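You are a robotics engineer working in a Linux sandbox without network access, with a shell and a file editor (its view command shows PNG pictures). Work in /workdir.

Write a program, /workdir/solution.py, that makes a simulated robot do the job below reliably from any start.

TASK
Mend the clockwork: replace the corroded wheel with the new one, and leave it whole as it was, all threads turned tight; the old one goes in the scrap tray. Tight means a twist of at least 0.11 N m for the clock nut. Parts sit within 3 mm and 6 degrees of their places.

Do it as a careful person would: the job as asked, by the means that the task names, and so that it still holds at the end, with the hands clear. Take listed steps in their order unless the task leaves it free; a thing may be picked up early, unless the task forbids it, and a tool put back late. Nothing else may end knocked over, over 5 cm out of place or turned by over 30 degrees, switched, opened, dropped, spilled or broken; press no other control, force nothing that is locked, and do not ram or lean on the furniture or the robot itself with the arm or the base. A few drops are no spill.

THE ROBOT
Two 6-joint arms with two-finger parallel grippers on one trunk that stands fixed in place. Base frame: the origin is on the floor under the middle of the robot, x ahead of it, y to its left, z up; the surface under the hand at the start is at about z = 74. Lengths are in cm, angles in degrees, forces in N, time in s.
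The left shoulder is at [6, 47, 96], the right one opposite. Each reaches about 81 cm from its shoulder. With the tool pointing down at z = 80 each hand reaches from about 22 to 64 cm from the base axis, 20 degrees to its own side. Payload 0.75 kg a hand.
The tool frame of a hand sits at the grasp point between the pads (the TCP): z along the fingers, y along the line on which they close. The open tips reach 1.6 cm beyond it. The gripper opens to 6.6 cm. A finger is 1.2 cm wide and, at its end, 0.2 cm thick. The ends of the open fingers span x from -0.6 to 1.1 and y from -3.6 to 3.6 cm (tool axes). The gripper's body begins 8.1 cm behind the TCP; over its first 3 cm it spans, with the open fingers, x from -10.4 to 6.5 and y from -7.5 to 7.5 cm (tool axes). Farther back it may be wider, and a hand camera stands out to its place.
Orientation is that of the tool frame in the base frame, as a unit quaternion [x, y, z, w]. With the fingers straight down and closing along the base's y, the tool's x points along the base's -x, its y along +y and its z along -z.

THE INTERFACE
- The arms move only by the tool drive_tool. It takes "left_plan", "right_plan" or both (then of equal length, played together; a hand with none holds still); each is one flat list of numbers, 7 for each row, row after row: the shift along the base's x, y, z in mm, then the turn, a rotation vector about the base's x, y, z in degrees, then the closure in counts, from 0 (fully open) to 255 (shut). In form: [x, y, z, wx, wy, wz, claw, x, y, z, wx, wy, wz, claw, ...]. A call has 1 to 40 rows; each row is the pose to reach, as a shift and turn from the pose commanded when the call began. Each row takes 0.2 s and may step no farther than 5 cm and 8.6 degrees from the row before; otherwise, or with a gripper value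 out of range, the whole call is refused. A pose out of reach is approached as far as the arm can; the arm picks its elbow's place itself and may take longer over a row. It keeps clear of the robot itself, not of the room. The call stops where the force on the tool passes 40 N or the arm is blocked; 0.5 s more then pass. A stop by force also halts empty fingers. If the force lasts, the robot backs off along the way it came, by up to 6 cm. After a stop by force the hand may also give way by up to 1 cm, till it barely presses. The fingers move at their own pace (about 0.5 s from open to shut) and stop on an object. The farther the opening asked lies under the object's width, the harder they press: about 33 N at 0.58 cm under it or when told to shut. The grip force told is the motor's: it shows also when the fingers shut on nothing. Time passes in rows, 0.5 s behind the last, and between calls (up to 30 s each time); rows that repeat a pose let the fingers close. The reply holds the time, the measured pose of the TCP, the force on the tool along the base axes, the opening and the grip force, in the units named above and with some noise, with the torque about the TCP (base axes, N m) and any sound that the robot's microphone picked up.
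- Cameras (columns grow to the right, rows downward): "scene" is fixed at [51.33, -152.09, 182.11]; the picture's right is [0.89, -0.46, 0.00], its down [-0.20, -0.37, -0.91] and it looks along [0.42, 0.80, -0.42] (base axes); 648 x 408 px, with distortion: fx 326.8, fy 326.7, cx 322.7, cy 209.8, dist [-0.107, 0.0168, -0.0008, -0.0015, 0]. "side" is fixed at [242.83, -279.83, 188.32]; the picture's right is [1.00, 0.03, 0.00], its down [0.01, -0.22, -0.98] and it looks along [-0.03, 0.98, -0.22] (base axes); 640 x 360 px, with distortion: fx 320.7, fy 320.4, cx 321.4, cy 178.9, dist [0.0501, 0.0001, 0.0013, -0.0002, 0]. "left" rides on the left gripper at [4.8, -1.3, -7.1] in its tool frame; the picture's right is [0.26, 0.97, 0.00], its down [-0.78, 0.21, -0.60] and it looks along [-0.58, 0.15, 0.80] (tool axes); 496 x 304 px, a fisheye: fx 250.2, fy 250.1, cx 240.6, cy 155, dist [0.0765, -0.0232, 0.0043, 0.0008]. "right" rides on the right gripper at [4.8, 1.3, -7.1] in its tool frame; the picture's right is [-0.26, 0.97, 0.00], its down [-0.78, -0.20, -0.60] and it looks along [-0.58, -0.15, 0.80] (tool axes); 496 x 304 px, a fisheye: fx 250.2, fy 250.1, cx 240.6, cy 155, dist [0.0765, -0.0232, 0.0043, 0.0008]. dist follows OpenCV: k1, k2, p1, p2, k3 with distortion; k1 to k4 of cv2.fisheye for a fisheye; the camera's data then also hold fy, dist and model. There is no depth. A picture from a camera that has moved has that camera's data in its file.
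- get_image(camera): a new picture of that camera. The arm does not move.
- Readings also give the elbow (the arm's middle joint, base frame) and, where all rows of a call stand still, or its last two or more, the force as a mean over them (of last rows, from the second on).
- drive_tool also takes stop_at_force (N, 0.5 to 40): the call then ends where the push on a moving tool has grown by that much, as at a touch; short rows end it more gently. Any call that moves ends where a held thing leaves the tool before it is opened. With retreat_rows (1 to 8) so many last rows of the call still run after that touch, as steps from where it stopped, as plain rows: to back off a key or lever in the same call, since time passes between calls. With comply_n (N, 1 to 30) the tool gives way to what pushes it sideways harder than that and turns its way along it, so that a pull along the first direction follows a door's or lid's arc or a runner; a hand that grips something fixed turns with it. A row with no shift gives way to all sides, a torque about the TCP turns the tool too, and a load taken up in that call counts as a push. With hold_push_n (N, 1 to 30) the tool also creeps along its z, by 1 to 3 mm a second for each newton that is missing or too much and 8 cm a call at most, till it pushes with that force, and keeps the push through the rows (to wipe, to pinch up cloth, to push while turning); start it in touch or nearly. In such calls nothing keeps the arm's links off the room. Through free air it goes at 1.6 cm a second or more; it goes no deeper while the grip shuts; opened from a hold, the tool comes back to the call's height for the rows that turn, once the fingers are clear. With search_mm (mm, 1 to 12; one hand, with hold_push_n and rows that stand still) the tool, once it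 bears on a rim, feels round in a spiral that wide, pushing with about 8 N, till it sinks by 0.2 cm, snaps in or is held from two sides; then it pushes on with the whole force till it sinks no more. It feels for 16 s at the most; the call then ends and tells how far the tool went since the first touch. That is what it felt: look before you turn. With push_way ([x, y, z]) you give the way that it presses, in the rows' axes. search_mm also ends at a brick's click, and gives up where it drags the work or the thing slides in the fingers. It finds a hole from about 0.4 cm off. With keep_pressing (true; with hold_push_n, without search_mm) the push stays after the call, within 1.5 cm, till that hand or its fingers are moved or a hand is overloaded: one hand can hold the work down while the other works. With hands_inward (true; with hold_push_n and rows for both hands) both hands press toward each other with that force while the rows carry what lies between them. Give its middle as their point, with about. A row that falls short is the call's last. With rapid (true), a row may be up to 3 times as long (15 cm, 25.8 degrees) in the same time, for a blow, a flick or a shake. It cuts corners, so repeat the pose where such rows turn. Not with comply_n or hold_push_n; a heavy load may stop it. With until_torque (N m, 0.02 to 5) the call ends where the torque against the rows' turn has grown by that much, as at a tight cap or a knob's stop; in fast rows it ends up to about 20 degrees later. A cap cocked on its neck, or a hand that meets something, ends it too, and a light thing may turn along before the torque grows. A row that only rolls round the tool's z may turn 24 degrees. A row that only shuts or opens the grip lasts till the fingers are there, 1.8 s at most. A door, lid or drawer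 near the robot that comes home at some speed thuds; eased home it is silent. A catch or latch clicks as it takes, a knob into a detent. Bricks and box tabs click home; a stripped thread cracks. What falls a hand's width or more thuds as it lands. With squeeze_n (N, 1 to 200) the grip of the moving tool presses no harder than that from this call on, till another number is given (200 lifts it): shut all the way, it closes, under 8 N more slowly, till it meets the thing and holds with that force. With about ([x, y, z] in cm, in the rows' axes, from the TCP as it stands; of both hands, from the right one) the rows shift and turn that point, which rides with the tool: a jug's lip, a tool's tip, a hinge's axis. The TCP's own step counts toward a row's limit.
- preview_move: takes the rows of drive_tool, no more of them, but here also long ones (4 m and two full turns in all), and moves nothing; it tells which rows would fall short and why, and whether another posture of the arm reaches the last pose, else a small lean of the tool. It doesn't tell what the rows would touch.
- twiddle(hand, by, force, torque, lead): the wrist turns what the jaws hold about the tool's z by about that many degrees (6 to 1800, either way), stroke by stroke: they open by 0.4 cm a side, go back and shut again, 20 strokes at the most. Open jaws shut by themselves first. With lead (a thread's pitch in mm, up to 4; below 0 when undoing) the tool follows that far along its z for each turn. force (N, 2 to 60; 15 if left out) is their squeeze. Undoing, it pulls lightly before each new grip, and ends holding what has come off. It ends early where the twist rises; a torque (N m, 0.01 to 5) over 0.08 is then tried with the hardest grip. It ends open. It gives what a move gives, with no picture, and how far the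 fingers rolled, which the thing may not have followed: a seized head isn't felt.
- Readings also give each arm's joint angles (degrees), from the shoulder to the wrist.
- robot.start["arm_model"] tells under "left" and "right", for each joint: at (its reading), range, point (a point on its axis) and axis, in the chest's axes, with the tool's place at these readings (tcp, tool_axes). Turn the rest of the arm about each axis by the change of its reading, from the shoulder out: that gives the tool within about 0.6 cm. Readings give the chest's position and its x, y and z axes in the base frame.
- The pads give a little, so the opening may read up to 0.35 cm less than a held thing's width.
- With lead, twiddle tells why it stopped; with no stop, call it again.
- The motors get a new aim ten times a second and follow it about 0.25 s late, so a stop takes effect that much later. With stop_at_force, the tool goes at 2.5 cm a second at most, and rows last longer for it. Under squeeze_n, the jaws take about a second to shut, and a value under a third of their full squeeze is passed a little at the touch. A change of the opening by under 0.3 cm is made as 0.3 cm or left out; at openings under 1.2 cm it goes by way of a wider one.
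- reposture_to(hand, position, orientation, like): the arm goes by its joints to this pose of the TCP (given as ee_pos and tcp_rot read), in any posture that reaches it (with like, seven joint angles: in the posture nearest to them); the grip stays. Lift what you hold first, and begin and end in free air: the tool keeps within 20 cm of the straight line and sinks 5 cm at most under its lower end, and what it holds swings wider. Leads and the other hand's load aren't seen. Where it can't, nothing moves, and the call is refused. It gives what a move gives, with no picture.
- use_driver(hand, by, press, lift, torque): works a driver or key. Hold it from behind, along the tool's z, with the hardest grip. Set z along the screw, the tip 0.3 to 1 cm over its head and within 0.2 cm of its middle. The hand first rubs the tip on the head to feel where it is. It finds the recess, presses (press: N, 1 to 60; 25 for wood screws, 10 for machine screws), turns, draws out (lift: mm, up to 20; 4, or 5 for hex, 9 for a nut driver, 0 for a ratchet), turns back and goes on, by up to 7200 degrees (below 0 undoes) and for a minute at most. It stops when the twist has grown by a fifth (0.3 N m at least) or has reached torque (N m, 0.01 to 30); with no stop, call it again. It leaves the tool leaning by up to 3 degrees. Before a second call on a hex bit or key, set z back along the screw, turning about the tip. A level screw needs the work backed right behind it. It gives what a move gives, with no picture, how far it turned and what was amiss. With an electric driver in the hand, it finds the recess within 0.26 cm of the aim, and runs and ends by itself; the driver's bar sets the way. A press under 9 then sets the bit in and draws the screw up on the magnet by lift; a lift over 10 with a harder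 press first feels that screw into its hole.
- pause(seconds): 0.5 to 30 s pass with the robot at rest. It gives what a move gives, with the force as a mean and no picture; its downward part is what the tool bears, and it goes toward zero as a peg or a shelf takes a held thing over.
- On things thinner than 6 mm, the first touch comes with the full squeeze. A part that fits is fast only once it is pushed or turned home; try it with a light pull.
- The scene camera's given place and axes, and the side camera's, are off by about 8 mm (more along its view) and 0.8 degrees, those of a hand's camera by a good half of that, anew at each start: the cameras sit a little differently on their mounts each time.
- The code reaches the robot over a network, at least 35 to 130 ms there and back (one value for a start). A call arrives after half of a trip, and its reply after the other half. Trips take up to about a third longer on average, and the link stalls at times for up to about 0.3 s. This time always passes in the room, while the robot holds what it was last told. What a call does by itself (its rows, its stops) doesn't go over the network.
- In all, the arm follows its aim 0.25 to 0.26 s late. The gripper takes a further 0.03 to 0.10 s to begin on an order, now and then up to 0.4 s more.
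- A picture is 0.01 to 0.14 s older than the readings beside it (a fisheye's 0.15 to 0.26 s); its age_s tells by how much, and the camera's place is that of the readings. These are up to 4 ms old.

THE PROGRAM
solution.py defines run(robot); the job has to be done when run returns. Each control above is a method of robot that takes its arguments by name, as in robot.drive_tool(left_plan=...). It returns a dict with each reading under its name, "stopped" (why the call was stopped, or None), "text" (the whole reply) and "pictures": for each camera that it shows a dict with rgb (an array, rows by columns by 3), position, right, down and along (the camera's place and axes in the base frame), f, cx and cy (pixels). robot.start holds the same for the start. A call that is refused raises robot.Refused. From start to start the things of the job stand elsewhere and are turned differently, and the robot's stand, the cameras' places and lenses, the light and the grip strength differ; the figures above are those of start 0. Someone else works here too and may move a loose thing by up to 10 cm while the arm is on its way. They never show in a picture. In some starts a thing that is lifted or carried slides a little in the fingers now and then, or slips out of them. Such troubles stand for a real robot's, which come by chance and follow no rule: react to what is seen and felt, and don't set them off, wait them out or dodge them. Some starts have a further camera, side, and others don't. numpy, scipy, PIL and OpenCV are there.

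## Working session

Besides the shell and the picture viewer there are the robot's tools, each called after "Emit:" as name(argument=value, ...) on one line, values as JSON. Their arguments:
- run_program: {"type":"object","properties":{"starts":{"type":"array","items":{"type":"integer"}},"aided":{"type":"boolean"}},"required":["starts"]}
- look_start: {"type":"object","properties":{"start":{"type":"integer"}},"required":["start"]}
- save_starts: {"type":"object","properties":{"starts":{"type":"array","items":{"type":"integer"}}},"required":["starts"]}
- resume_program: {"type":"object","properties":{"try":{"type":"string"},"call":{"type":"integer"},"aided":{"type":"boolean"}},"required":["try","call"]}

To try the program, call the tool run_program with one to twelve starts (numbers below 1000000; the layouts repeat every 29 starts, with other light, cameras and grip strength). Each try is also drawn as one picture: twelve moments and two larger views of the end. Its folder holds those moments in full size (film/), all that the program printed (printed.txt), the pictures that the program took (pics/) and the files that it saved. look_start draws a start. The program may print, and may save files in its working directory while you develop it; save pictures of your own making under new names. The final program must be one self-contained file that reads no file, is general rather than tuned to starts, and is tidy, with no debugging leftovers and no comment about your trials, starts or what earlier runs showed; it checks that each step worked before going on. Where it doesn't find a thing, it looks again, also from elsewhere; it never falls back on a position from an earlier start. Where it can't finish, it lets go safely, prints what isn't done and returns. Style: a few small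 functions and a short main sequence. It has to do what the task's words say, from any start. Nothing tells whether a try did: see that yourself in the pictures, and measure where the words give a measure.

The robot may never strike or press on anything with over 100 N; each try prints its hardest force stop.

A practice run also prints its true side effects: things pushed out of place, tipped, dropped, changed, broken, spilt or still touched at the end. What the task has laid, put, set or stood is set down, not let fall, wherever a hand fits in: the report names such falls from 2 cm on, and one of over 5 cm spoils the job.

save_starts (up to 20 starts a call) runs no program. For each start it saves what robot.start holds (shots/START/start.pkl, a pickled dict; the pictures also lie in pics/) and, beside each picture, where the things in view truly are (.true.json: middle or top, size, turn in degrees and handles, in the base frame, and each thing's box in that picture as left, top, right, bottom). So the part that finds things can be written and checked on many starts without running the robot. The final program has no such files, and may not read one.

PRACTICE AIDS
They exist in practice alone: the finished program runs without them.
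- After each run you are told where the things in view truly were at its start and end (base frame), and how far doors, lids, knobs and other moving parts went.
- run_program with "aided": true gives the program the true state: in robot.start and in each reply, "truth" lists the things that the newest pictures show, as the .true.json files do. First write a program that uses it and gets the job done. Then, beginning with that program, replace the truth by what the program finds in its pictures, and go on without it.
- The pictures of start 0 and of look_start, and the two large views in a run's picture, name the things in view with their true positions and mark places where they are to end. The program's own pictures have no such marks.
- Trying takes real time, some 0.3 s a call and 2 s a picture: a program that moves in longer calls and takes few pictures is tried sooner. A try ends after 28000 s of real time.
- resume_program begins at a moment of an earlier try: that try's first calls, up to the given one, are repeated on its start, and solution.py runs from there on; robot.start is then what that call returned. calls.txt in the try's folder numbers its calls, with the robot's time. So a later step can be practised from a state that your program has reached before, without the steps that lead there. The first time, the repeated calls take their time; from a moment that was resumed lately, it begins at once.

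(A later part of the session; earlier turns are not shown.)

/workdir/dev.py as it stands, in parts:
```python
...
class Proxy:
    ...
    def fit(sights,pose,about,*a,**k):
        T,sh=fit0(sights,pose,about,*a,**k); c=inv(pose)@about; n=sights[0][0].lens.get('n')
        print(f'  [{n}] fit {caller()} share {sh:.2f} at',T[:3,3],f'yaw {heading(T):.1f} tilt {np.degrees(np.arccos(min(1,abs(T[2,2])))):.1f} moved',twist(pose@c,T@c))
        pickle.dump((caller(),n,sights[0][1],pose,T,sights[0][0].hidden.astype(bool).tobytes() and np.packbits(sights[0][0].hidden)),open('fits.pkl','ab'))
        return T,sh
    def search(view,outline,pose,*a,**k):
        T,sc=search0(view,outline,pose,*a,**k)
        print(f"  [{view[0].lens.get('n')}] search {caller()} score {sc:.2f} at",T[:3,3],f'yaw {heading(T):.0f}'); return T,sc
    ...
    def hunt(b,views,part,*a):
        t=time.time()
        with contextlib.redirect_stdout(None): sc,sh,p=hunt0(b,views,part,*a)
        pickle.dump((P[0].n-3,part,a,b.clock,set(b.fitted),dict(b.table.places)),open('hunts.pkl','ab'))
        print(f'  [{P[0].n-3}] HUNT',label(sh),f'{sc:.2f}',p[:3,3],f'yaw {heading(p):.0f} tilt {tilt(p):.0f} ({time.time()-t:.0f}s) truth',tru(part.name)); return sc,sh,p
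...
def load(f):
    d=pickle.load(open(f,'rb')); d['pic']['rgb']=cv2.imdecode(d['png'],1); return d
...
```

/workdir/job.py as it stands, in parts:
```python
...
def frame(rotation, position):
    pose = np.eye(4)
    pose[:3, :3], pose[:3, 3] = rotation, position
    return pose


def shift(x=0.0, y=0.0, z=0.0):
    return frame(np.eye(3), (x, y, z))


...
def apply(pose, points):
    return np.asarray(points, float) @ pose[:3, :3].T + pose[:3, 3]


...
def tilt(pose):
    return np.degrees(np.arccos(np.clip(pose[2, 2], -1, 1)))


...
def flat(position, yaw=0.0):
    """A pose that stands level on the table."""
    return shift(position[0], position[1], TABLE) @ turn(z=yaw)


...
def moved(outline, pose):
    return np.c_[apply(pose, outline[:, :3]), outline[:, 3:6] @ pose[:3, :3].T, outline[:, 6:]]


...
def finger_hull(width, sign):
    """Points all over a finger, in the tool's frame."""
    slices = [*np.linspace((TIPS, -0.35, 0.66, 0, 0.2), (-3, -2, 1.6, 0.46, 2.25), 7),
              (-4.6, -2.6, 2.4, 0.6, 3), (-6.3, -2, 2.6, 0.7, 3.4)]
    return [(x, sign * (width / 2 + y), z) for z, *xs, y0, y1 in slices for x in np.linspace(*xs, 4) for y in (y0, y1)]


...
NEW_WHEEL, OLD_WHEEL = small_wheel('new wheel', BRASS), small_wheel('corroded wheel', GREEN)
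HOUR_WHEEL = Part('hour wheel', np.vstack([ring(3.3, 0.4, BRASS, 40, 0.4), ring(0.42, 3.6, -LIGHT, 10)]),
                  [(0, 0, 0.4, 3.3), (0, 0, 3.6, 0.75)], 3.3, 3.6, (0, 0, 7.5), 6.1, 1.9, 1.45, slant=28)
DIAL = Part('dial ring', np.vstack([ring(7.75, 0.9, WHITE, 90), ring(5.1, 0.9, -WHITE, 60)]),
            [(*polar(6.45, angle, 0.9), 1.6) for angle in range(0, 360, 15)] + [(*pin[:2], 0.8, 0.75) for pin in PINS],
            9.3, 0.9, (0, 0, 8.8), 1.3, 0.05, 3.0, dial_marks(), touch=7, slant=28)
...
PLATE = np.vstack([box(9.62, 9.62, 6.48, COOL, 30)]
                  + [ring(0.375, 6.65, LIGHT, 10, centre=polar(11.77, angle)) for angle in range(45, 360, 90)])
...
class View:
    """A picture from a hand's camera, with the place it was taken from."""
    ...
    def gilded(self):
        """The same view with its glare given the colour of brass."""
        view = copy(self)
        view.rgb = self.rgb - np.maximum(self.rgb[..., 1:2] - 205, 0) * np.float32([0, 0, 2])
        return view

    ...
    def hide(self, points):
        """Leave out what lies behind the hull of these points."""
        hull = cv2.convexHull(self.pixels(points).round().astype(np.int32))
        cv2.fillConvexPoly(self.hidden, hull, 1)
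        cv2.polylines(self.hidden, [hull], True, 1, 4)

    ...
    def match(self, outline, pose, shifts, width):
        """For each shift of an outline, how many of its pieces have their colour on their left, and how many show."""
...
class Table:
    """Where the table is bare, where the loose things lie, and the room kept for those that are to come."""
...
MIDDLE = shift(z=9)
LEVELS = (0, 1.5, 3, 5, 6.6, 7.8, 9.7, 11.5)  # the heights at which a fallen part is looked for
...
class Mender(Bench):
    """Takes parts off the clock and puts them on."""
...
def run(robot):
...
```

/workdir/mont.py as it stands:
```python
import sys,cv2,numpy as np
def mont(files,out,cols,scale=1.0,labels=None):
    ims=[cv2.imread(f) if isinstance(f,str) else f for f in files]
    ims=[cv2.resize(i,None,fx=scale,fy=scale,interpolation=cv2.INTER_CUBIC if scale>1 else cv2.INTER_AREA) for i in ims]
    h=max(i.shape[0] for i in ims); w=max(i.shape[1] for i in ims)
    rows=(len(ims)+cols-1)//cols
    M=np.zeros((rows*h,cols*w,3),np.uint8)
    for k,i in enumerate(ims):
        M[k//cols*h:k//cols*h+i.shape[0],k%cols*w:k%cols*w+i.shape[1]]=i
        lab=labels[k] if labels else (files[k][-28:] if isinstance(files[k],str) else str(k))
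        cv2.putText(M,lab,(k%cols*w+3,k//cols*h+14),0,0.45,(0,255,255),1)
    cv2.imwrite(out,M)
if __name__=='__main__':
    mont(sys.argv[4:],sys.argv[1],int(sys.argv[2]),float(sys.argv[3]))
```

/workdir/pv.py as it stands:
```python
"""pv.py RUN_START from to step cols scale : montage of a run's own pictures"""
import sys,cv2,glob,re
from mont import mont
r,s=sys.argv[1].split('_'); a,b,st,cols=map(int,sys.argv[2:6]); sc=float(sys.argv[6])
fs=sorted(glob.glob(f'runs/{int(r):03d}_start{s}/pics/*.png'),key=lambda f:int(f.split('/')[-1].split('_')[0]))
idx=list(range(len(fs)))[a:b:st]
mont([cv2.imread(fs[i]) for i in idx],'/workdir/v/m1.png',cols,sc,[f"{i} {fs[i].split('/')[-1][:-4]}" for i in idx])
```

View /workdir/v/m1.png

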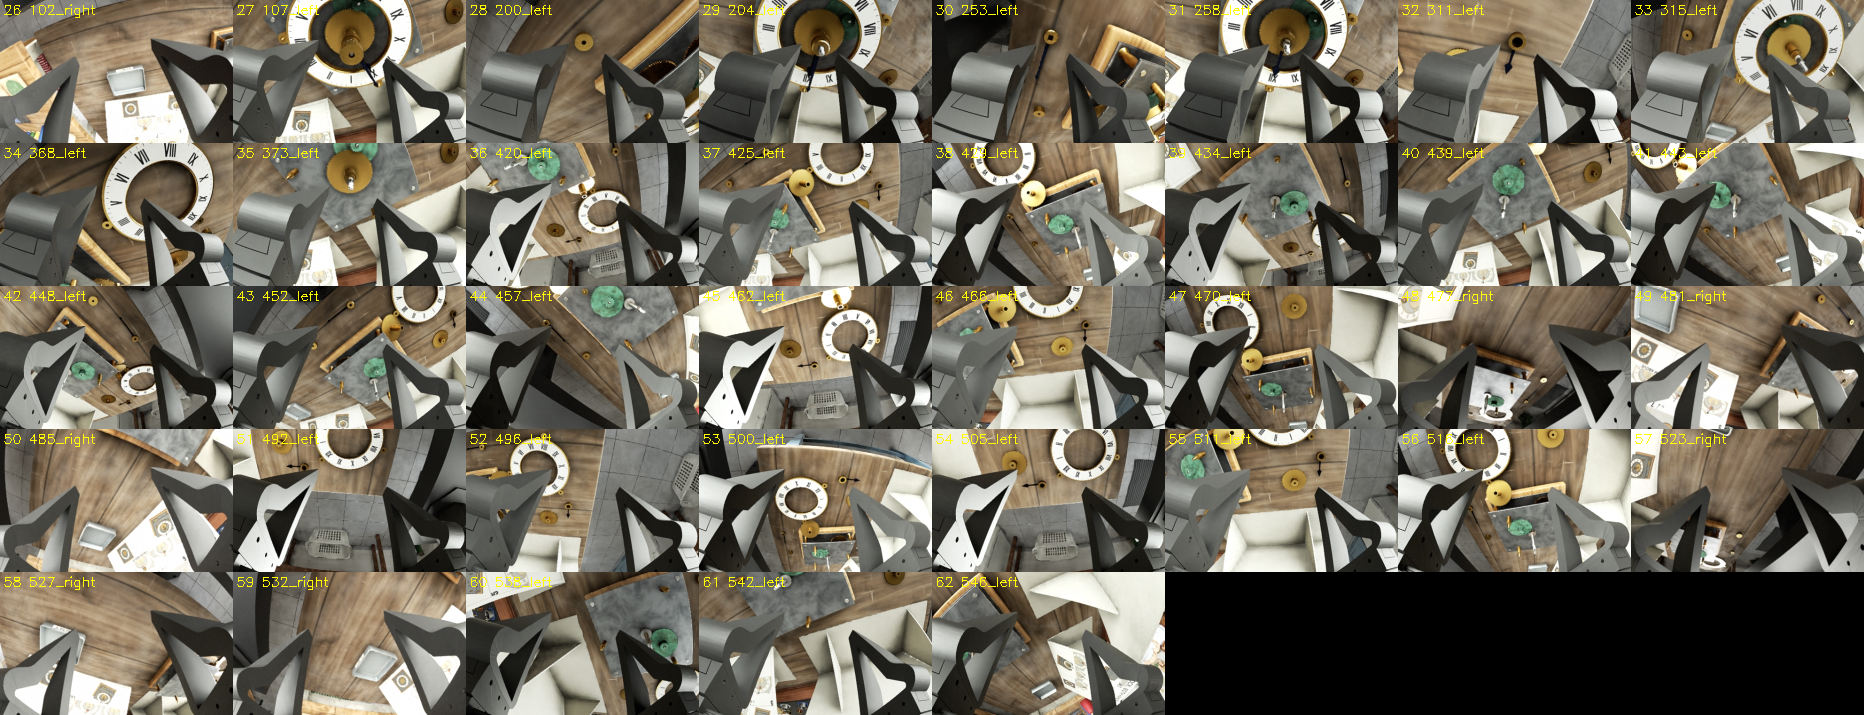

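```bash
cd /workdir; cat src/c_vision.py; cat runs/065_start110/pics/425_left.json; cat x5.py; python3 pv.py 65_110 36 39 1 3 1.3
```

```text
# ---------------------------------------------------------------- seeing

class View:
    """A picture from a hand's camera, with the place it was taken from."""

    def __init__(self, picture, tool, mount):
        self.lens, self.tool, self.eye = picture, tool, tool @ mount
        self.rgb = picture['rgb'].astype(np.float32)
        self.hidden = np.pad(np.zeros(np.subtract(self.rgb.shape[:2], 6), np.uint8), 3, constant_values=1)

    def gilded(self):
        """The same view with its glare given the colour of brass."""
        view = copy(self)
        view.rgb = self.rgb - np.maximum(self.rgb[..., 1:2] - 205, 0) * np.float32([0, 0, 2])
        return view

    def pixels(self, points):
        x, y, z = np.moveaxis(apply(inv(self.eye), points), -1, 0)
        radius = np.hypot(x, y) + 1e-9
        angle = np.minimum(np.arctan2(radius, z), 1.4)
        scale = angle * np.polyval([*self.lens['dist'][::-1], 1], angle * angle) / radius
        u, v = self.lens['cx'] + self.lens['f'] * scale * x, self.lens['cy'] + self.lens['fy'] * scale * y
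        return np.nan_to_num(np.stack([u, v], -1), nan=-99.0)

    def hide(self, points):
        """Leave out what lies behind the hull of these points."""
        hull = cv2.convexHull(self.pixels(points).round().astype(np.int32))
        cv2.fillConvexPoly(self.hidden, hull, 1)
        cv2.polylines(self.hidden, [hull], True, 1, 4)

    def shows(self, pixels):
        u, v = np.moveaxis(np.clip(pixels.round().astype(int), 0, np.subtract(self.hidden.shape[::-1], 1)), -1, 0)
        return self.hidden[v, u] == 0

    def colours(self, pixels):
        chunks = np.array_split(pixels.astype(np.float32), len(pixels) // 30000 + 1)
        return np.vstack([cv2.remap(self.rgb, chunk, None, cv2.INTER_LINEAR, borderMode=cv2.BORDER_REPLICATE)
                          for chunk in chunks])

    def trace(self, outline, pose, shifts=0.0):
        """Where an outline's points show from here, and their runs in the picture."""
        placed = moved(outline, pose)
        points, runs = placed[:, :3] + shifts, placed[:, 3:6]
        facing = (np.cross(runs, pose[:3, 2]) * (self.eye[:3, 3] - points)).sum(-1) > 0
        points = points - np.where(facing, outline[:, 9], 0)[..., None] * pose[:3, 2]
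        pixels = self.pixels(points)
        return points, pixels, (self.pixels(points + 0.1 * runs) - pixels) * 10

    def match(self, outline, pose, shifts, width):
        """For each shift of an outline, how many of its pieces have their colour on their left, and how many show."""
        _, pixels, runs = self.trace(outline, pose, shifts)
        gap = runs[..., ::-1] * (-width, width) / norm(outline[:, 3:6], axis=1, keepdims=True)
        left, right = self.colours(pixels - gap), self.colours(pixels + gap)
        contrast = ((left - right) * outline[:, 6:9]).sum(-1) / ((left + right).mean(-1) / 2 + 20)
        shown = self.shows(pixels - gap) & self.shows(pixels + gap)
        return (np.clip(contrast / 0.15, -1, 1) * shown).sum(1), shown.sum(1)

    def edges(self, pixels, runs, colour, reach):
        """For each piece of outline its normal, the distance to the best edge, and whether there is one."""
        normals = runs[:, ::-1] * (-1, 1) / (norm(runs, axis=1, keepdims=True) + 1e-9)
        steps = np.arange(-reach - 2, reach + 2.1, 0.5)
        across = pixels[:, None] + steps[:, None] * normals[:, None]
        profile = np.mean([self.colours(across + part * runs[:, None]) for part in np.linspace(-0.4, 0.4, 5)], 0)
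        slope = -2 * gaussian_filter1d((profile * colour[:, None]).sum(-1), 1.4, order=1)
        before, middle, after = slope[:, :-2], slope[:, 1:-1], slope[:, 2:]
        steps = steps[1:-1]
        peaks = (middle >= before) & (middle > after) & (middle > 2.5) & (abs(steps) <= reach)
        best = np.arange(len(pixels)), (peaks * middle * np.exp(-0.5 * (steps / reach) ** 2)).argmax(1)
        fine = 0.25 * (before - after)[best] / np.minimum((before - 2 * middle + after)[best], -1e-6)
        return normals, steps[best[1]] + fine, peaks[best]


def search(views, outline, pose, span, step, yaws=(0,), allowed=None):
    """The best place for an outline within span of a pose, and how well it matches there (1: fully)."""
    grid = np.arange(-span, span + step / 2, step)
    shifts = np.stack(np.meshgrid(grid, grid, 0.0), -1).reshape(-1, 1, 3)
    if allowed:
        shifts = shifts[allowed(pose[:3, 3] + shifts[:, 0])]
    best, best_score = pose, 0.0
    for yaw in yaws if len(shifts) else ():
        matched, shown = np.sum([view.match(outline, pose @ turn(z=yaw), shifts, step) for view in views], 0)
        scores = matched / np.maximum(shown, 0.6 * len(outline) * len(views))
        if scores.max() > best_score:
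            best, best_score = shift(*shifts[scores.argmax(), 0]) @ pose @ turn(z=yaw), scores.max()
    return best, best_score


def fit(sights, pose, about, doubt, reaches=(8, 5, 3, 2, 2)):
    """Move a pose till its outlines lie on edges; gives it with the share of the outline that does.

    sights are pairs of a view and an outline. doubt tells how far the pose may be off, in cm along and
    degrees round the axes of the frame `about`.
    """
    def posed(change):
        return about @ shift(*change[:3]) @ turn(*change[3:]) @ inv(about) @ pose

    change, stiffness = np.zeros(6), 1 / np.asarray(doubt, float)
    for reach in reaches:
        rows, shown = [], 0
        for view, outline in sights:
            points, pixels, runs = view.trace(outline, posed(change))
            normals, offsets, found = view.edges(pixels, runs, outline[:, 6:9], reach)
            local = apply(inv(posed(change)), points)
            slopes = [((view.pixels(apply(posed(change + d), local)) - pixels) * normals).sum(1) / 1e-3
                      for d in 1e-3 * np.eye(6)]
            rows.append(np.column_stack([*slopes, offsets])[found & view.shows(pixels)])
            shown += max(view.shows(pixels).sum(), len(outline) / 6)
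        rows, step = np.vstack(rows), np.zeros(6)
        for _ in range(6):
            weights = 1 / np.hypot(1, (rows[:, 6] - rows[:, :6] @ step) / max(0.4, reach / 5))
            system = np.vstack([rows * weights[:, None], np.c_[np.diag(stiffness), -stiffness * change]])
            step = np.linalg.lstsq(system[:, :6], system[:, 6], rcond=None)[0]
        change += step
    return posed(change), (abs(rows[:, 6] - rows[:, :6] @ step) < 1).sum() / shown


def settle(views, part, pose, about, doubt, yaws, reaches=(6, 4, 3, 2, 2), least=0.4):
    """Fit a part's outline, then find its turn among yaws by its marks and fit both."""
    fitted, share = fit([(view, part.outline) for view in views], pose, about, doubt, reaches)
    if part.marks is None:
        return fitted, share
    turned, score = search(views, part.marks, fitted, 0, 0.13, yaws)
    if score < least:
        return fitted, 0.0
    return fit([(view, np.vstack([part.outline, part.marks])) for view in views], turned, about, doubt, (3, 2, 2))
{"position": [32.14, 26.61, 102.26], "right": [0.3661, 0.9295, 0.0458], "down": [0.7278, -0.3168, 0.6083], "along": [0.5798, -0.1893, -0.7924], "f": 250.2, "cx": 240.6, "cy": 155.0, "fy": 250.1, "dist": [0.0765, -0.0232, 0.0043, 0.0008], "model": "fisheye", "age_s": 0.2}import sys; sys.path.insert(0,'/workdir')
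from dev import *
# practice: topple the small parts on the table, then recover them
def topple(b,part,twice):
    head=TOPPLED[part][0]; b.table.places[head]=b.table.places.pop(part)
    try:
        last=b.tip_back(head)
        if twice:
            sh=b.look_for(part,last)
            if sh and sh.lean[0]:
                sh.lean=(48,0)
                try: last=b.tip_back(sh)
                finally: sh.lean=(-48,0)
        return last
    except Lost as e: return e.pose
def lose(b,part,last):
    f=[Lost(part,last)]
    def step(b):
        if f: raise f.pop()
    b.attempt(step)
PLAN=(MINUTE_HAND,1),(MINUTE_HAND,1); LIMIT[0]=1300
def first(b):
    for part,twice in PLAN:
        print('##### topple',part.name)
        lose(b,part,topple(b,part,twice))
    b.stage=99
def run(robot): staged(robot,first=first)
```

View /workdir/v/m1.png

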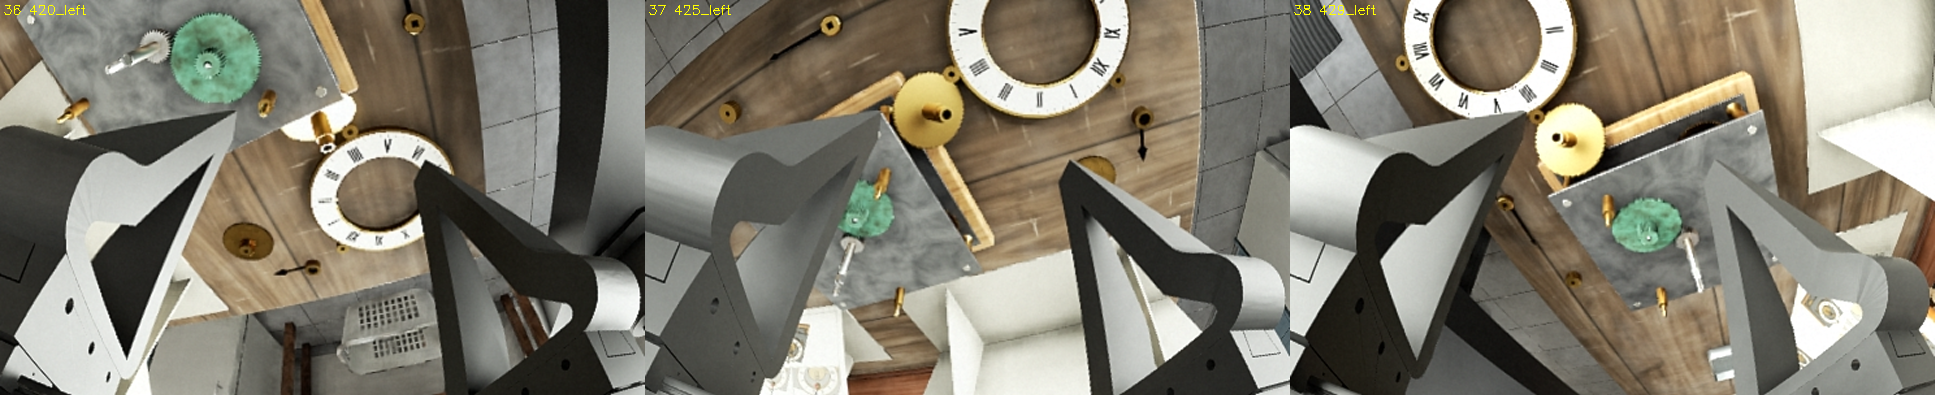

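```bash
cd /workdir; ls runs/*/hunts.pkl | tr '\n' ' '; grep -l hunts.pkl *.py; cat > t19.py <<'E'
from dev import *
import json
def own_view(f,clock,outline=PLATE):
    d=json.load(open(f[:-4]+'.json')); d['rgb']=cv2.imread(f)[...,::-1]
    eye=frame(Rotation.from_matrix(np.transpose([d['right'],d['down'],d['along']])).as_matrix(),d['position'])
    side=1 if 'left' in f else -1
    right,along=(0.256*side,0.9667,0),(-0.577,0.1525*side,0.8024)
    mount=frame(Rotation.from_matrix(np.transpose([right,np.cross(along,right),along])).as_matrix(),(4.75,-1.3*side,-7.1))
    def mk(eye):
        v=View(d,eye@inv(mount),mount)
        for sg in (1,-1): v.hide(apply(v.tool,finger_hull(6.6,sg)))
        return v
    v=mk(eye); best=None
    for dz in (-1.5,0,1.5):
        c,_=search([v],outline[::3],shift(z=dz)@clock,4,0.4,(-6,-3,0,3,6))
        c,sh=fit([(v,outline)],c,c@MIDDLE,(2,2,2,4,4,4),(14,10,8,5,3,2,2))
        if best is None or sh>best[1]: best=c,sh
    return mk(clock@inv(best[0])@eye),best[1]
if __name__=='__main__':
    clock=flat((48.2,9.3),5); dial=flat((37.6,32.5),43)@shift(x=-0.66)
    ol=np.vstack([PLATE,moved(DIAL.outline,inv(clock)@dial)])
    b=Mender.__new__(Mender); b.clock=clock; b.fitted={OLD_WHEEL}; b.table=Table(); b.table.places={DIAL:dial,NEW_WHEEL:flat((54.4,33.5))}
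    for ns,around in ((420,425,429),(41,21,74)),((462,466,470),(48,28,74)),((505,511,516),(38,41,74)):
        vs=[own_view(f'runs/065_start110/pics/{n}_left.png',clock,ol) for n in ns]; print([round(s,2) for _,s in vs]); vs=[v for v,_ in vs]
        for g in 0,1:
            sc,sh,p=b.hunt([v.gilded() for v in vs] if g else vs,HOUR_WHEEL,np.array(around),14,LEVELS); print(g,round(sc,2),p[:3,3],round(tilt(p)),apply(p,(0,0,1.8)))
E
python3 t19.py
```

```text
runs/054_start77/hunts.pkl runs/055_start78/hunts.pkl runs/056_start78/hunts.pkl runs/057_start78/hunts.pkl runs/058_start78/hunts.pkl runs/059_start78/hunts.pkl runs/060_start89/hunts.pkl runs/060_start95/hunts.pkl runs/060_start96/hunts.pkl dev.py
hz.py
[np.float64(0.72), np.float64(0.66), np.float64(0.73)]
0 0.17 [40.08 20.41 76.01] 22 [39.75 21.   77.68]
1 0.1 [39.35 21.5  80.28] 42 [38.68 20.48 81.61]
[np.float64(0.8), np.float64(0.71), np.float64(0.79)]
0 0.27 [40.45 20.55 75.83] 32 [40.41 21.49 77.36]
1 0.56 [40.47 20.42 75.87] 34 [40.4  21.42 77.37]
[np.float64(0.97), np.float64(0.73), np.float64(0.78)]
0 0.12 [32.44 33.22 81.74] 40 [31.29 33.19 83.12]
1 0.17 [32.23 33.   76.83] 43 [31.03 33.26 78.15]
```

```bash
cd /workdir; cat hz.py; python3 pv.py 65_120 27 182 2 9 0.42
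```

```text
"""hz.py RUN n... : crops round the true place of the hunted part"""
import sys,pickle
from dv import *
def hunts(run):
    out={}
    try:
        with open(f'{run}/hunts.pkl','rb') as f:
            while True: h=pickle.load(f); out[h[0]]=h
    except (EOFError,FileNotFoundError): pass
    return out
def crop(d,c,half,size=300,over=None):
    v=view_of(d); p=v.pixels(np.array(c,float)); r=max(12,half*250/norm(v.eye[:3,3]-c)); sc=size/(2*r)
    M=np.array([[sc,0,size/2-p[0]*sc],[0,sc,size/2-p[1]*sc]]); im=cv2.warpAffine(d['pic']['rgb'][...,::-1],M,(size,size),flags=cv2.INTER_CUBIC)
    for o,T,col in over or ():
        for q in v.trace(o,T)[1]: cv2.circle(im,tuple(int(x) for x in M@[*q,1]),2,col,-1)
    return im
if __name__=='__main__':
    run=runof(sys.argv[1]); H=hunts(run); ims=[];labs=[]
    for n in map(int,sys.argv[3:]):
        S=[load(f'{run}/snap_{k:03d}.pkl') for k in range(n,n+3)]; name=H[n][1].name; t=[s['truth'][name] for s in S if name in s['truth']][0]; print(n,H[n][2],t['centre'])
        for k,s in enumerate(S): ims.append(crop(s,t['centre'],float(sys.argv[2]),250)); labs.append(str(n+k))
    mont(ims,'/workdir/v/m1.png',6,1,labs)
```

View /workdir/v/m1.png

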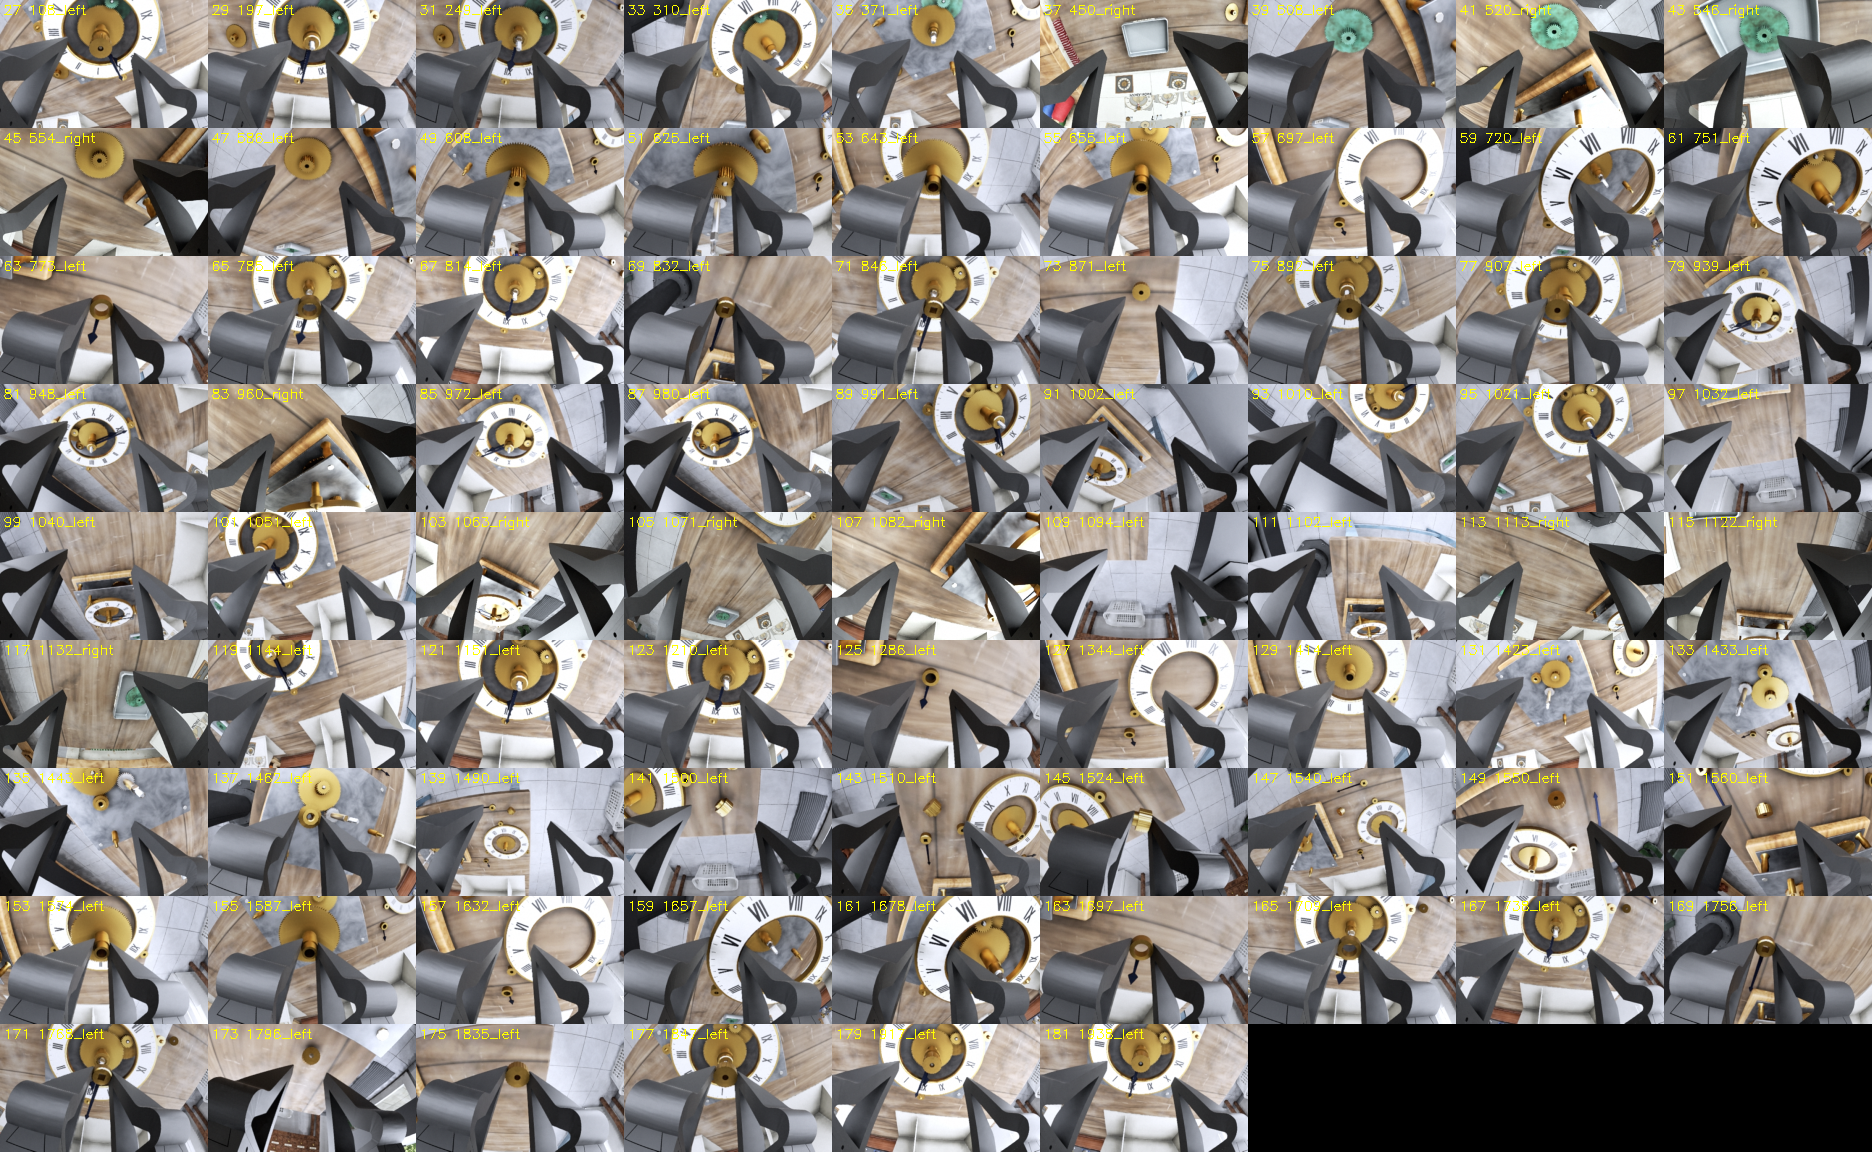

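```bash
cd /workdir; cat > pv2.py <<'E'
"""pv2.py cols scale crop RUN_START:a:b[:step] ..."""
import sys,cv2,glob,re
from mont import mont
ims=[];labs=[]
for arg in sys.argv[4:]:
    run,*sl=arg.split(':'); r,s=run.split('_')
    fs=sorted(glob.glob(f'runs/{int(r):03d}_start{s}/pics/*.png'),key=lambda f:int(f.split('/')[-1].split('_')[0]))
    n0=sum('/000_' in f for f in fs)
    calls=[l.split()[0] for l in open(f'runs/{int(r):03d}_start{s}/calls.txt') if 'get_image' in l]
    for i in list(range(len(fs)))[slice(*map(int,sl))]:
        im=cv2.imread(fs[i]); ims.append(im[:200,150:350] if sys.argv[3]=='c' else im); labs.append(f'{s} #{i} c{calls[i-n0]}')
mont(ims,'/workdir/v/m1.png',int(sys.argv[1]),float(sys.argv[2]),labs)
E
python3 pv2.py 6 1.5 c 65_120:74:80 61_105:88:94 65_109:-8:-2
```

```text
(no output)
```

View /workdir/v/m1.png

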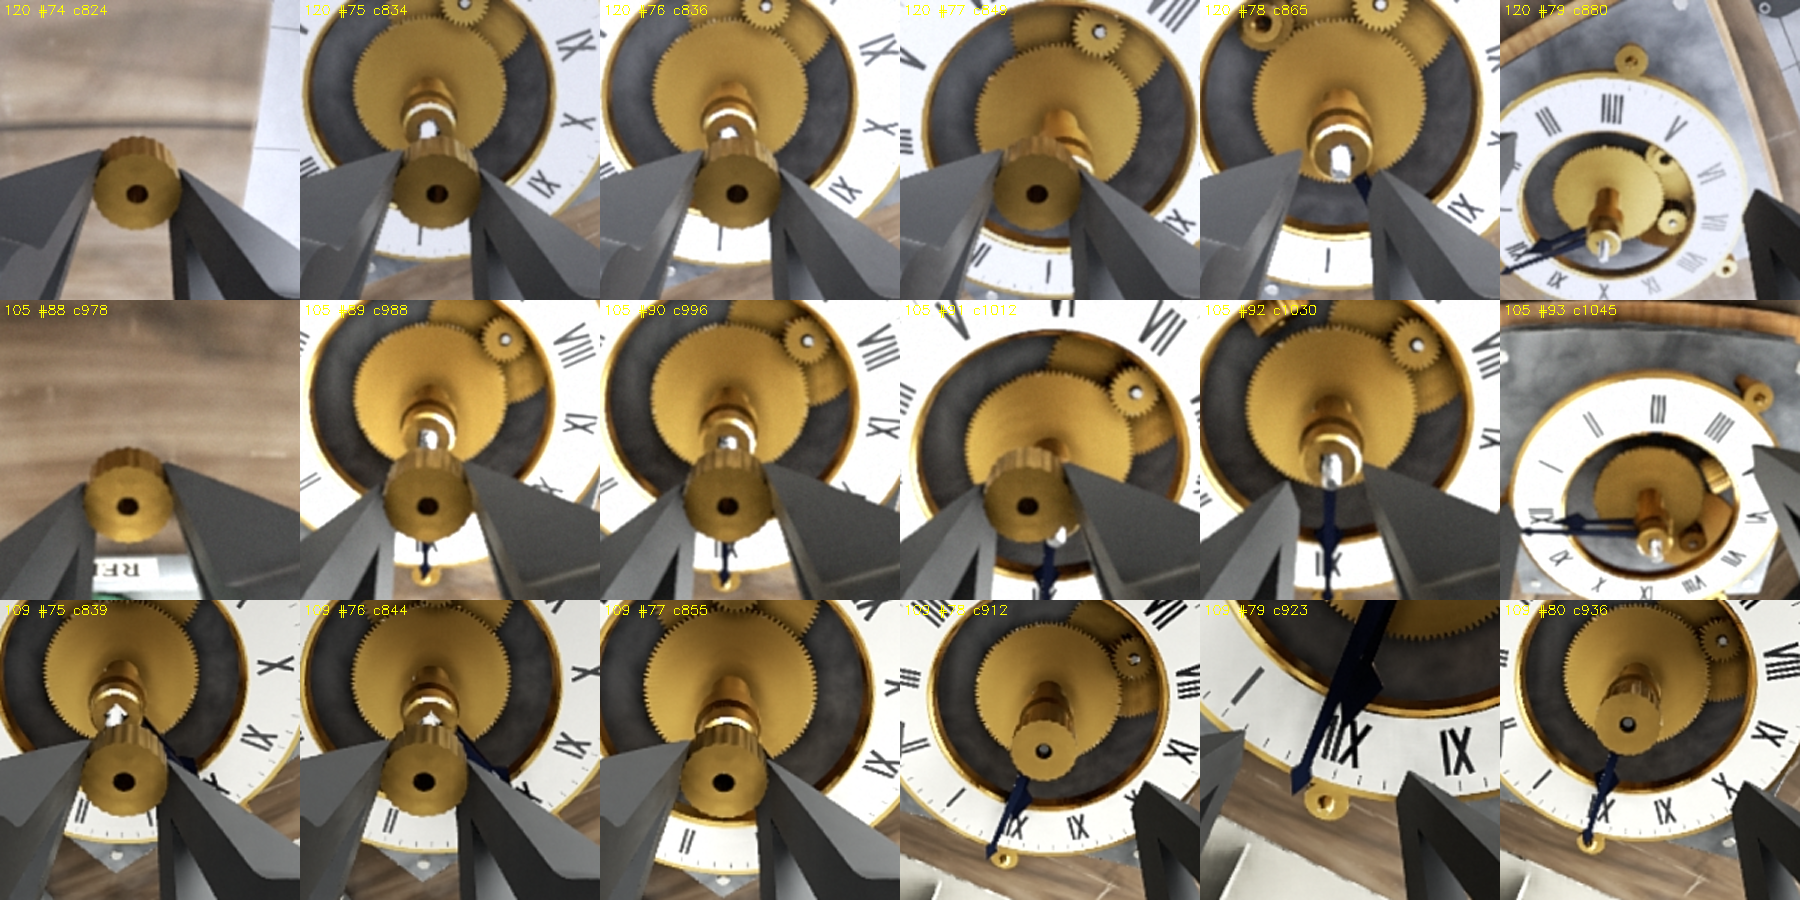

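```bash
cd /workdir; sed -n 834,852p runs/065_start120/calls.txt | awk '{printf "%s:%.1f%s ", $1, $2-p, ($4=="get_image"?"P":""); p=$2}'; echo; sed -n 994,1015p runs/061_start105/calls.txt | awk '{printf "%s:%.1f%s ", $1, $2-p, ($4=="get_image"?"P":""); p=$2}'; echo; for f in runs/060_start*/log.txt runs/054_start*/log.txt; do grep -h "GAP clock nut\|slide mount" $f | tail -3 | cut -c1-210 | sed 's/HELD.*//; s/mount<put_back<fit_nut//'; done
```

```text
834:951.7P 835:0.8 836:0.0P 837:1.0 838:0.8 839:0.8 840:0.8 841:0.7 842:0.8 843:0.8 844:0.8 845:0.8 846:0.7 847:8.0 848:0.8 849:0.1P 850:0.8 851:1.4 852:1.2 
994:1168.8 995:0.8 996:0.1P 997:0.8 998:0.8 999:0.8 1000:0.8 1001:0.8 1002:0.8 1003:0.8 1004:0.8 1005:10.8 1006:0.8 1007:0.8 1008:0.8 1009:0.8 1010:0.7 1011:0.8 1012:0.1P 1013:0.8 1014:1.4 1015:1.3 
  GAP clock nut [ 0.02  0.02  1.6  -0.21 -0.86  0.32] 
    slide  9 calls left 0.31 err [-0.   -0.04 -0.31 -1.07  1.36  0.08] z/F 0.00/-1 -0.35/-0 -0.47/0 -0.61/-0 -0.70/1 -0.84/1 -1.09/2 -1.10/4 -1.10/5
  GAP clock nut [ 0.03  0.05 -0.06 -0.15 -1.7  -0.42] 
  GAP clock nut [ 0.   -0.05  1.64 -0.14 -0.84 -0.04] 
    slide  9 calls left 0.32 err [-0.13  0.07 -0.32  1.79  1.25 -0.05] z/F 0.00/0 -0.15/-1 -0.22/0 -0.27/2 -0.42/0 -0.61/1 -0.80/1 -0.88/4 -0.88/5
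  GAP clock nut [ 0.03  0.03 -0.07 -0.16 -2.18  0.26] 
  GAP clock nut [ 0.09  0.04  1.59  0.23 -0.34 -0.03] 
    slide  10 calls left 0.16 err [-0.04 -0.03 -0.16 -1.06  0.53  0.64] z/F 0.00/-0 -0.28/-0 -0.47/2 -0.46/0 -0.61/0 -1.15/1 -1.15/1 -1.15/2 -1.15/2 -1.15/5
  GAP clock nut [ 0.03 -0.05 -0.06  0.33 -1.91 -0.6 ] 
  GAP clock nut [ 0.04  0.01  1.51  0.2  -0.83 -0.25] 
    slide  10 calls left 0.25 err [ 0.03 -0.05 -0.25 -1.57  0.2  -0.47] z/F 0.00/0 -0.08/1 -0.48/1 -0.59/3 -0.80/1 -1.01/2 -1.25/3 -1.25/4 -1.25/4 -1.25/5
  GAP clock nut [ 0.02  0.05 -0.08  0.78 -1.16  0.15] 
  GAP clock nut [ 0.19 -0.23  1.82 -0.27 -0.93 -0.05] 
    slide  6 calls left 0.38 err [-0.12  0.06 -0.38  1.06  0.36  0.21] z/F 0.00/0 -0.05/0 -0.43/-0 -0.61/1 -0.72/3 -0.72/5
  GAP clock nut [ 0.04  0.01 -0.12 -0.58 -0.8  -0.25] 
  GAP clock nut [ 0.02  0.02  1.53  0.36 -0.2   0.07] 
    slide  8 calls left 0.13 err [-0.08 -0.05 -0.13 -0.66  0.28  0.05] z/F 0.00/1 -0.29/0 -0.62/1 -0.78/2 -0.84/1 -1.16/2 -1.43/1 -1.61/5
  GAP clock nut [ 0.07  0.05 -0.16  0.29 -0.99  0.03] 
  GAP clock nut [-0.03 -0.02  1.52 -0.02  0.49  0.27] 
    slide  9 calls left 0.13 err [-0.06  0.04 -0.13  0.32  0.19  0.24] z/F 0.00/0 -0.75/-0 -0.97/2 -1.00/0 -1.15/0 -1.33/-0 -1.48/-0 -1.68/2 -1.68/5
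  GAP clock nut [ 0.    0.02 -0.1  -0.12 -0.05  0.15] 
  GAP clock nut [-0.02 -0.09  1.48  0.22  0.85 -0.59] 
    slide  7 calls left 0.19 err [-0.04 -0.05 -0.19 -0.17  0.04  0.86] z/F 0.00/1 -0.02/0 -0.60/-0 -0.67/-0 -0.96/1 -1.09/4 -1.09/6
  GAP clock nut [ 0.05  0.03 -0.19  0.34 -1.12 -0.75] 
  GAP clock nut [-0.03  0.03  1.56  0.01 -0.48  0.3 ] 
    slide  10 calls left 0.12 err [-0.12 -0.07 -0.12 -0.78  0.61 -0.25] z/F 0.00/-0 -0.17/-2 -0.16/0 -0.36/0 -0.50/0 -0.58/2 -0.73/3 -0.99/2 -0.99/4 -0.99/8
  GAP clock nut [ 0.07  0.01 -0.1   0.01 -1.43  0.06] 
  GAP clock nut [ 0.03 -0.22  1.51  0.2  -0.01 -0.49] 
    slide  7 calls left 0.23 err [-0.01 -0.04 -0.23 -0.31  0.33 -0.03] z/F 0.00/1 -0.39/1 -0.51/2 -0.69/0 -0.87/1 -1.01/4 -1.01/7
  GAP clock nut [-0.04  0.04 -0.05  0.34 -0.22  0.05] 
  GAP clock nut [-0.02 -0.14  1.41 -0.06 -0.3  -0.4 ] 
    slide  7 calls left 0.33 err [ 0.04  0.05 -0.33 -0.42  0.26 -0.56] z/F 0.00/-1 -0.39/1 -0.72/1 -0.92/-0 -0.92/0 -1.19/4 -1.19/7
  GAP clock nut [-0.04  0.06  0.02  0.1  -0.68  0.48] 
  GAP clock nut [ 0.16  0.03  1.84  0.26 -1.22  0.08] 
    slide  9 calls left 0.31 err [-0.05 -0.03 -0.31 -1.71  1.17 -0.09] z/F 0.00/0 -0.03/2 -0.03/2 -0.02/-0 -0.11/2 -0.35/0 -0.75/0 -0.75/1 -0.76/6
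  GAP clock nut [ 0.06  0.01 -0.09  0.27 -1.37  0.52] 
  GAP clock nut [ 0.19  0.02  2.02  0.05 -0.28 -0.52] 
    slide  9 calls left 0.36 err [-0.19  0.12 -0.36  0.66  0.9   0.57] z/F 0.00/0 -0.12/-0 -0.44/0 -0.45/-1 -0.58/1 -0.75/1 -0.90/-0 -1.08/1 -1.20/6
  GAP clock nut [ 0.06  0.01 -0.09  0.07 -1.47 -0.19] 
  GAP clock nut [-0.11  0.45  1.64  0.05  0.61  0.3 ] 
    slide  9 calls left 0.02 err [ 0.21 -0.13 -0.02 -0.07 -0.32  0.02] z/F 0.00/1 -0.21/1 -0.54/1 -0.77/1 -0.97/0 -1.00/0 -1.00/0 -1.18/1 -1.34/1
  GAP clock nut [ 0.03  0.06 -0.    0.13 -0.39 -0.26] 
  GAP clock nut [-0.06  0.01  1.55  0.03 -0.37  0.07] 
    slide  7 calls left 0.24 err [-0.01 -0.04 -0.24 -1.29  0.96  0.18] z/F 0.00/0 -0.30/1 -0.44/1 -0.73/2 -0.86/-0 -0.91/3 -0.92/6
  GAP clock nut [ 0.04  0.03 -0.08  0.22 -2.13 -0.29] 
  GAP clock nut [ 0.   -0.16  1.43  0.31 -0.93 -0.36] 
    slide  11 calls left 0.13 err [ 0.01  0.11 -0.13  0.96  1.3   0.3 ] z/F 0.00/0 -0.59/1 -1.01/0 -1.12/1 -1.45/-0 -1.61/-0 -1.61/2 -1.61/2 -1.61/2 -1.62/4 -1.62/5
  GAP clock nut [ 0.13 -0.03 -0.08  0.26 -3.28 -0.36] 
```

```bash
cd /workdir; python3 - <<'E'
import glob,re,numpy as np
np.set_printoptions(precision=2,suppress=True,linewidth=200)
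R={}
for f in glob.glob('runs/060_start*/log.txt')+glob.glob('runs/05[0-4]_start*/log.txt'):
    sl=False
    for l in open(f):
        if 'slide mount' in l: sl=True
        if 'servo aim' in l: sl=False
        m=re.match(r'  GAP (.*?) \[(.*?)\]',l)
        if m and sl:
            g=np.array(m[2].split(),float); R.setdefault(m[1],[]).append(g); sl=False
for k,v in R.items():
    v=np.array(v); ok=v[:,2]<0.45; d=np.hypot(v[ok,0],v[ok,1]); print(k,len(v),ok.sum(),'lateral top',np.sort(d)[-6:],'median',np.median(d).round(2),'z',np.sort(v[ok,2])[[0,1,-2,-1]],'yaw',np.sort(abs(v[ok,5]))[-3:])
E
python3 pv.py 65_111 27 141 2 10 0.38; cp v/m1.png v/m2.png; python3 pv.py 65_137 27 141 2 10 0.38
```

```text
new wheel 40 36 lateral top [0.14 0.15 0.16 0.16 0.2  0.21] median 0.11 z [-0.02  0.08  0.25  0.26] yaw [0.84 0.89 0.9 ]
hour wheel 36 36 lateral top [0.11 0.11 0.12 0.12 0.13 0.14] median 0.06 z [-0.2  -0.18  0.09  0.13] yaw [0.93 0.96 1.18]
dial ring 53 35 lateral top [0.1  0.14 0.15 0.15 0.16 0.18] median 0.04 z [-0.23 -0.18  0.02  0.03] yaw [0.36 2.38 2.81]
hour hand 44 38 lateral top [0.14 0.14 0.15 0.16 0.17 0.17] median 0.07 z [-0.07 -0.02  0.28  0.33] yaw [ 2.18  3.47 22.15]
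minute hand 35 35 lateral top [0.14 0.14 0.14 0.15 0.17 0.37] median 0.09 z [-0.3  -0.28  0.11  0.27] yaw [0.81 0.87 6.21]
clock nut 36 36 lateral top [0.09 0.1  0.12 0.13 0.13 0.16] median 0.06 z [-0.28 -0.2   0.01  0.02] yaw [0.88 1.46 2.02]
```

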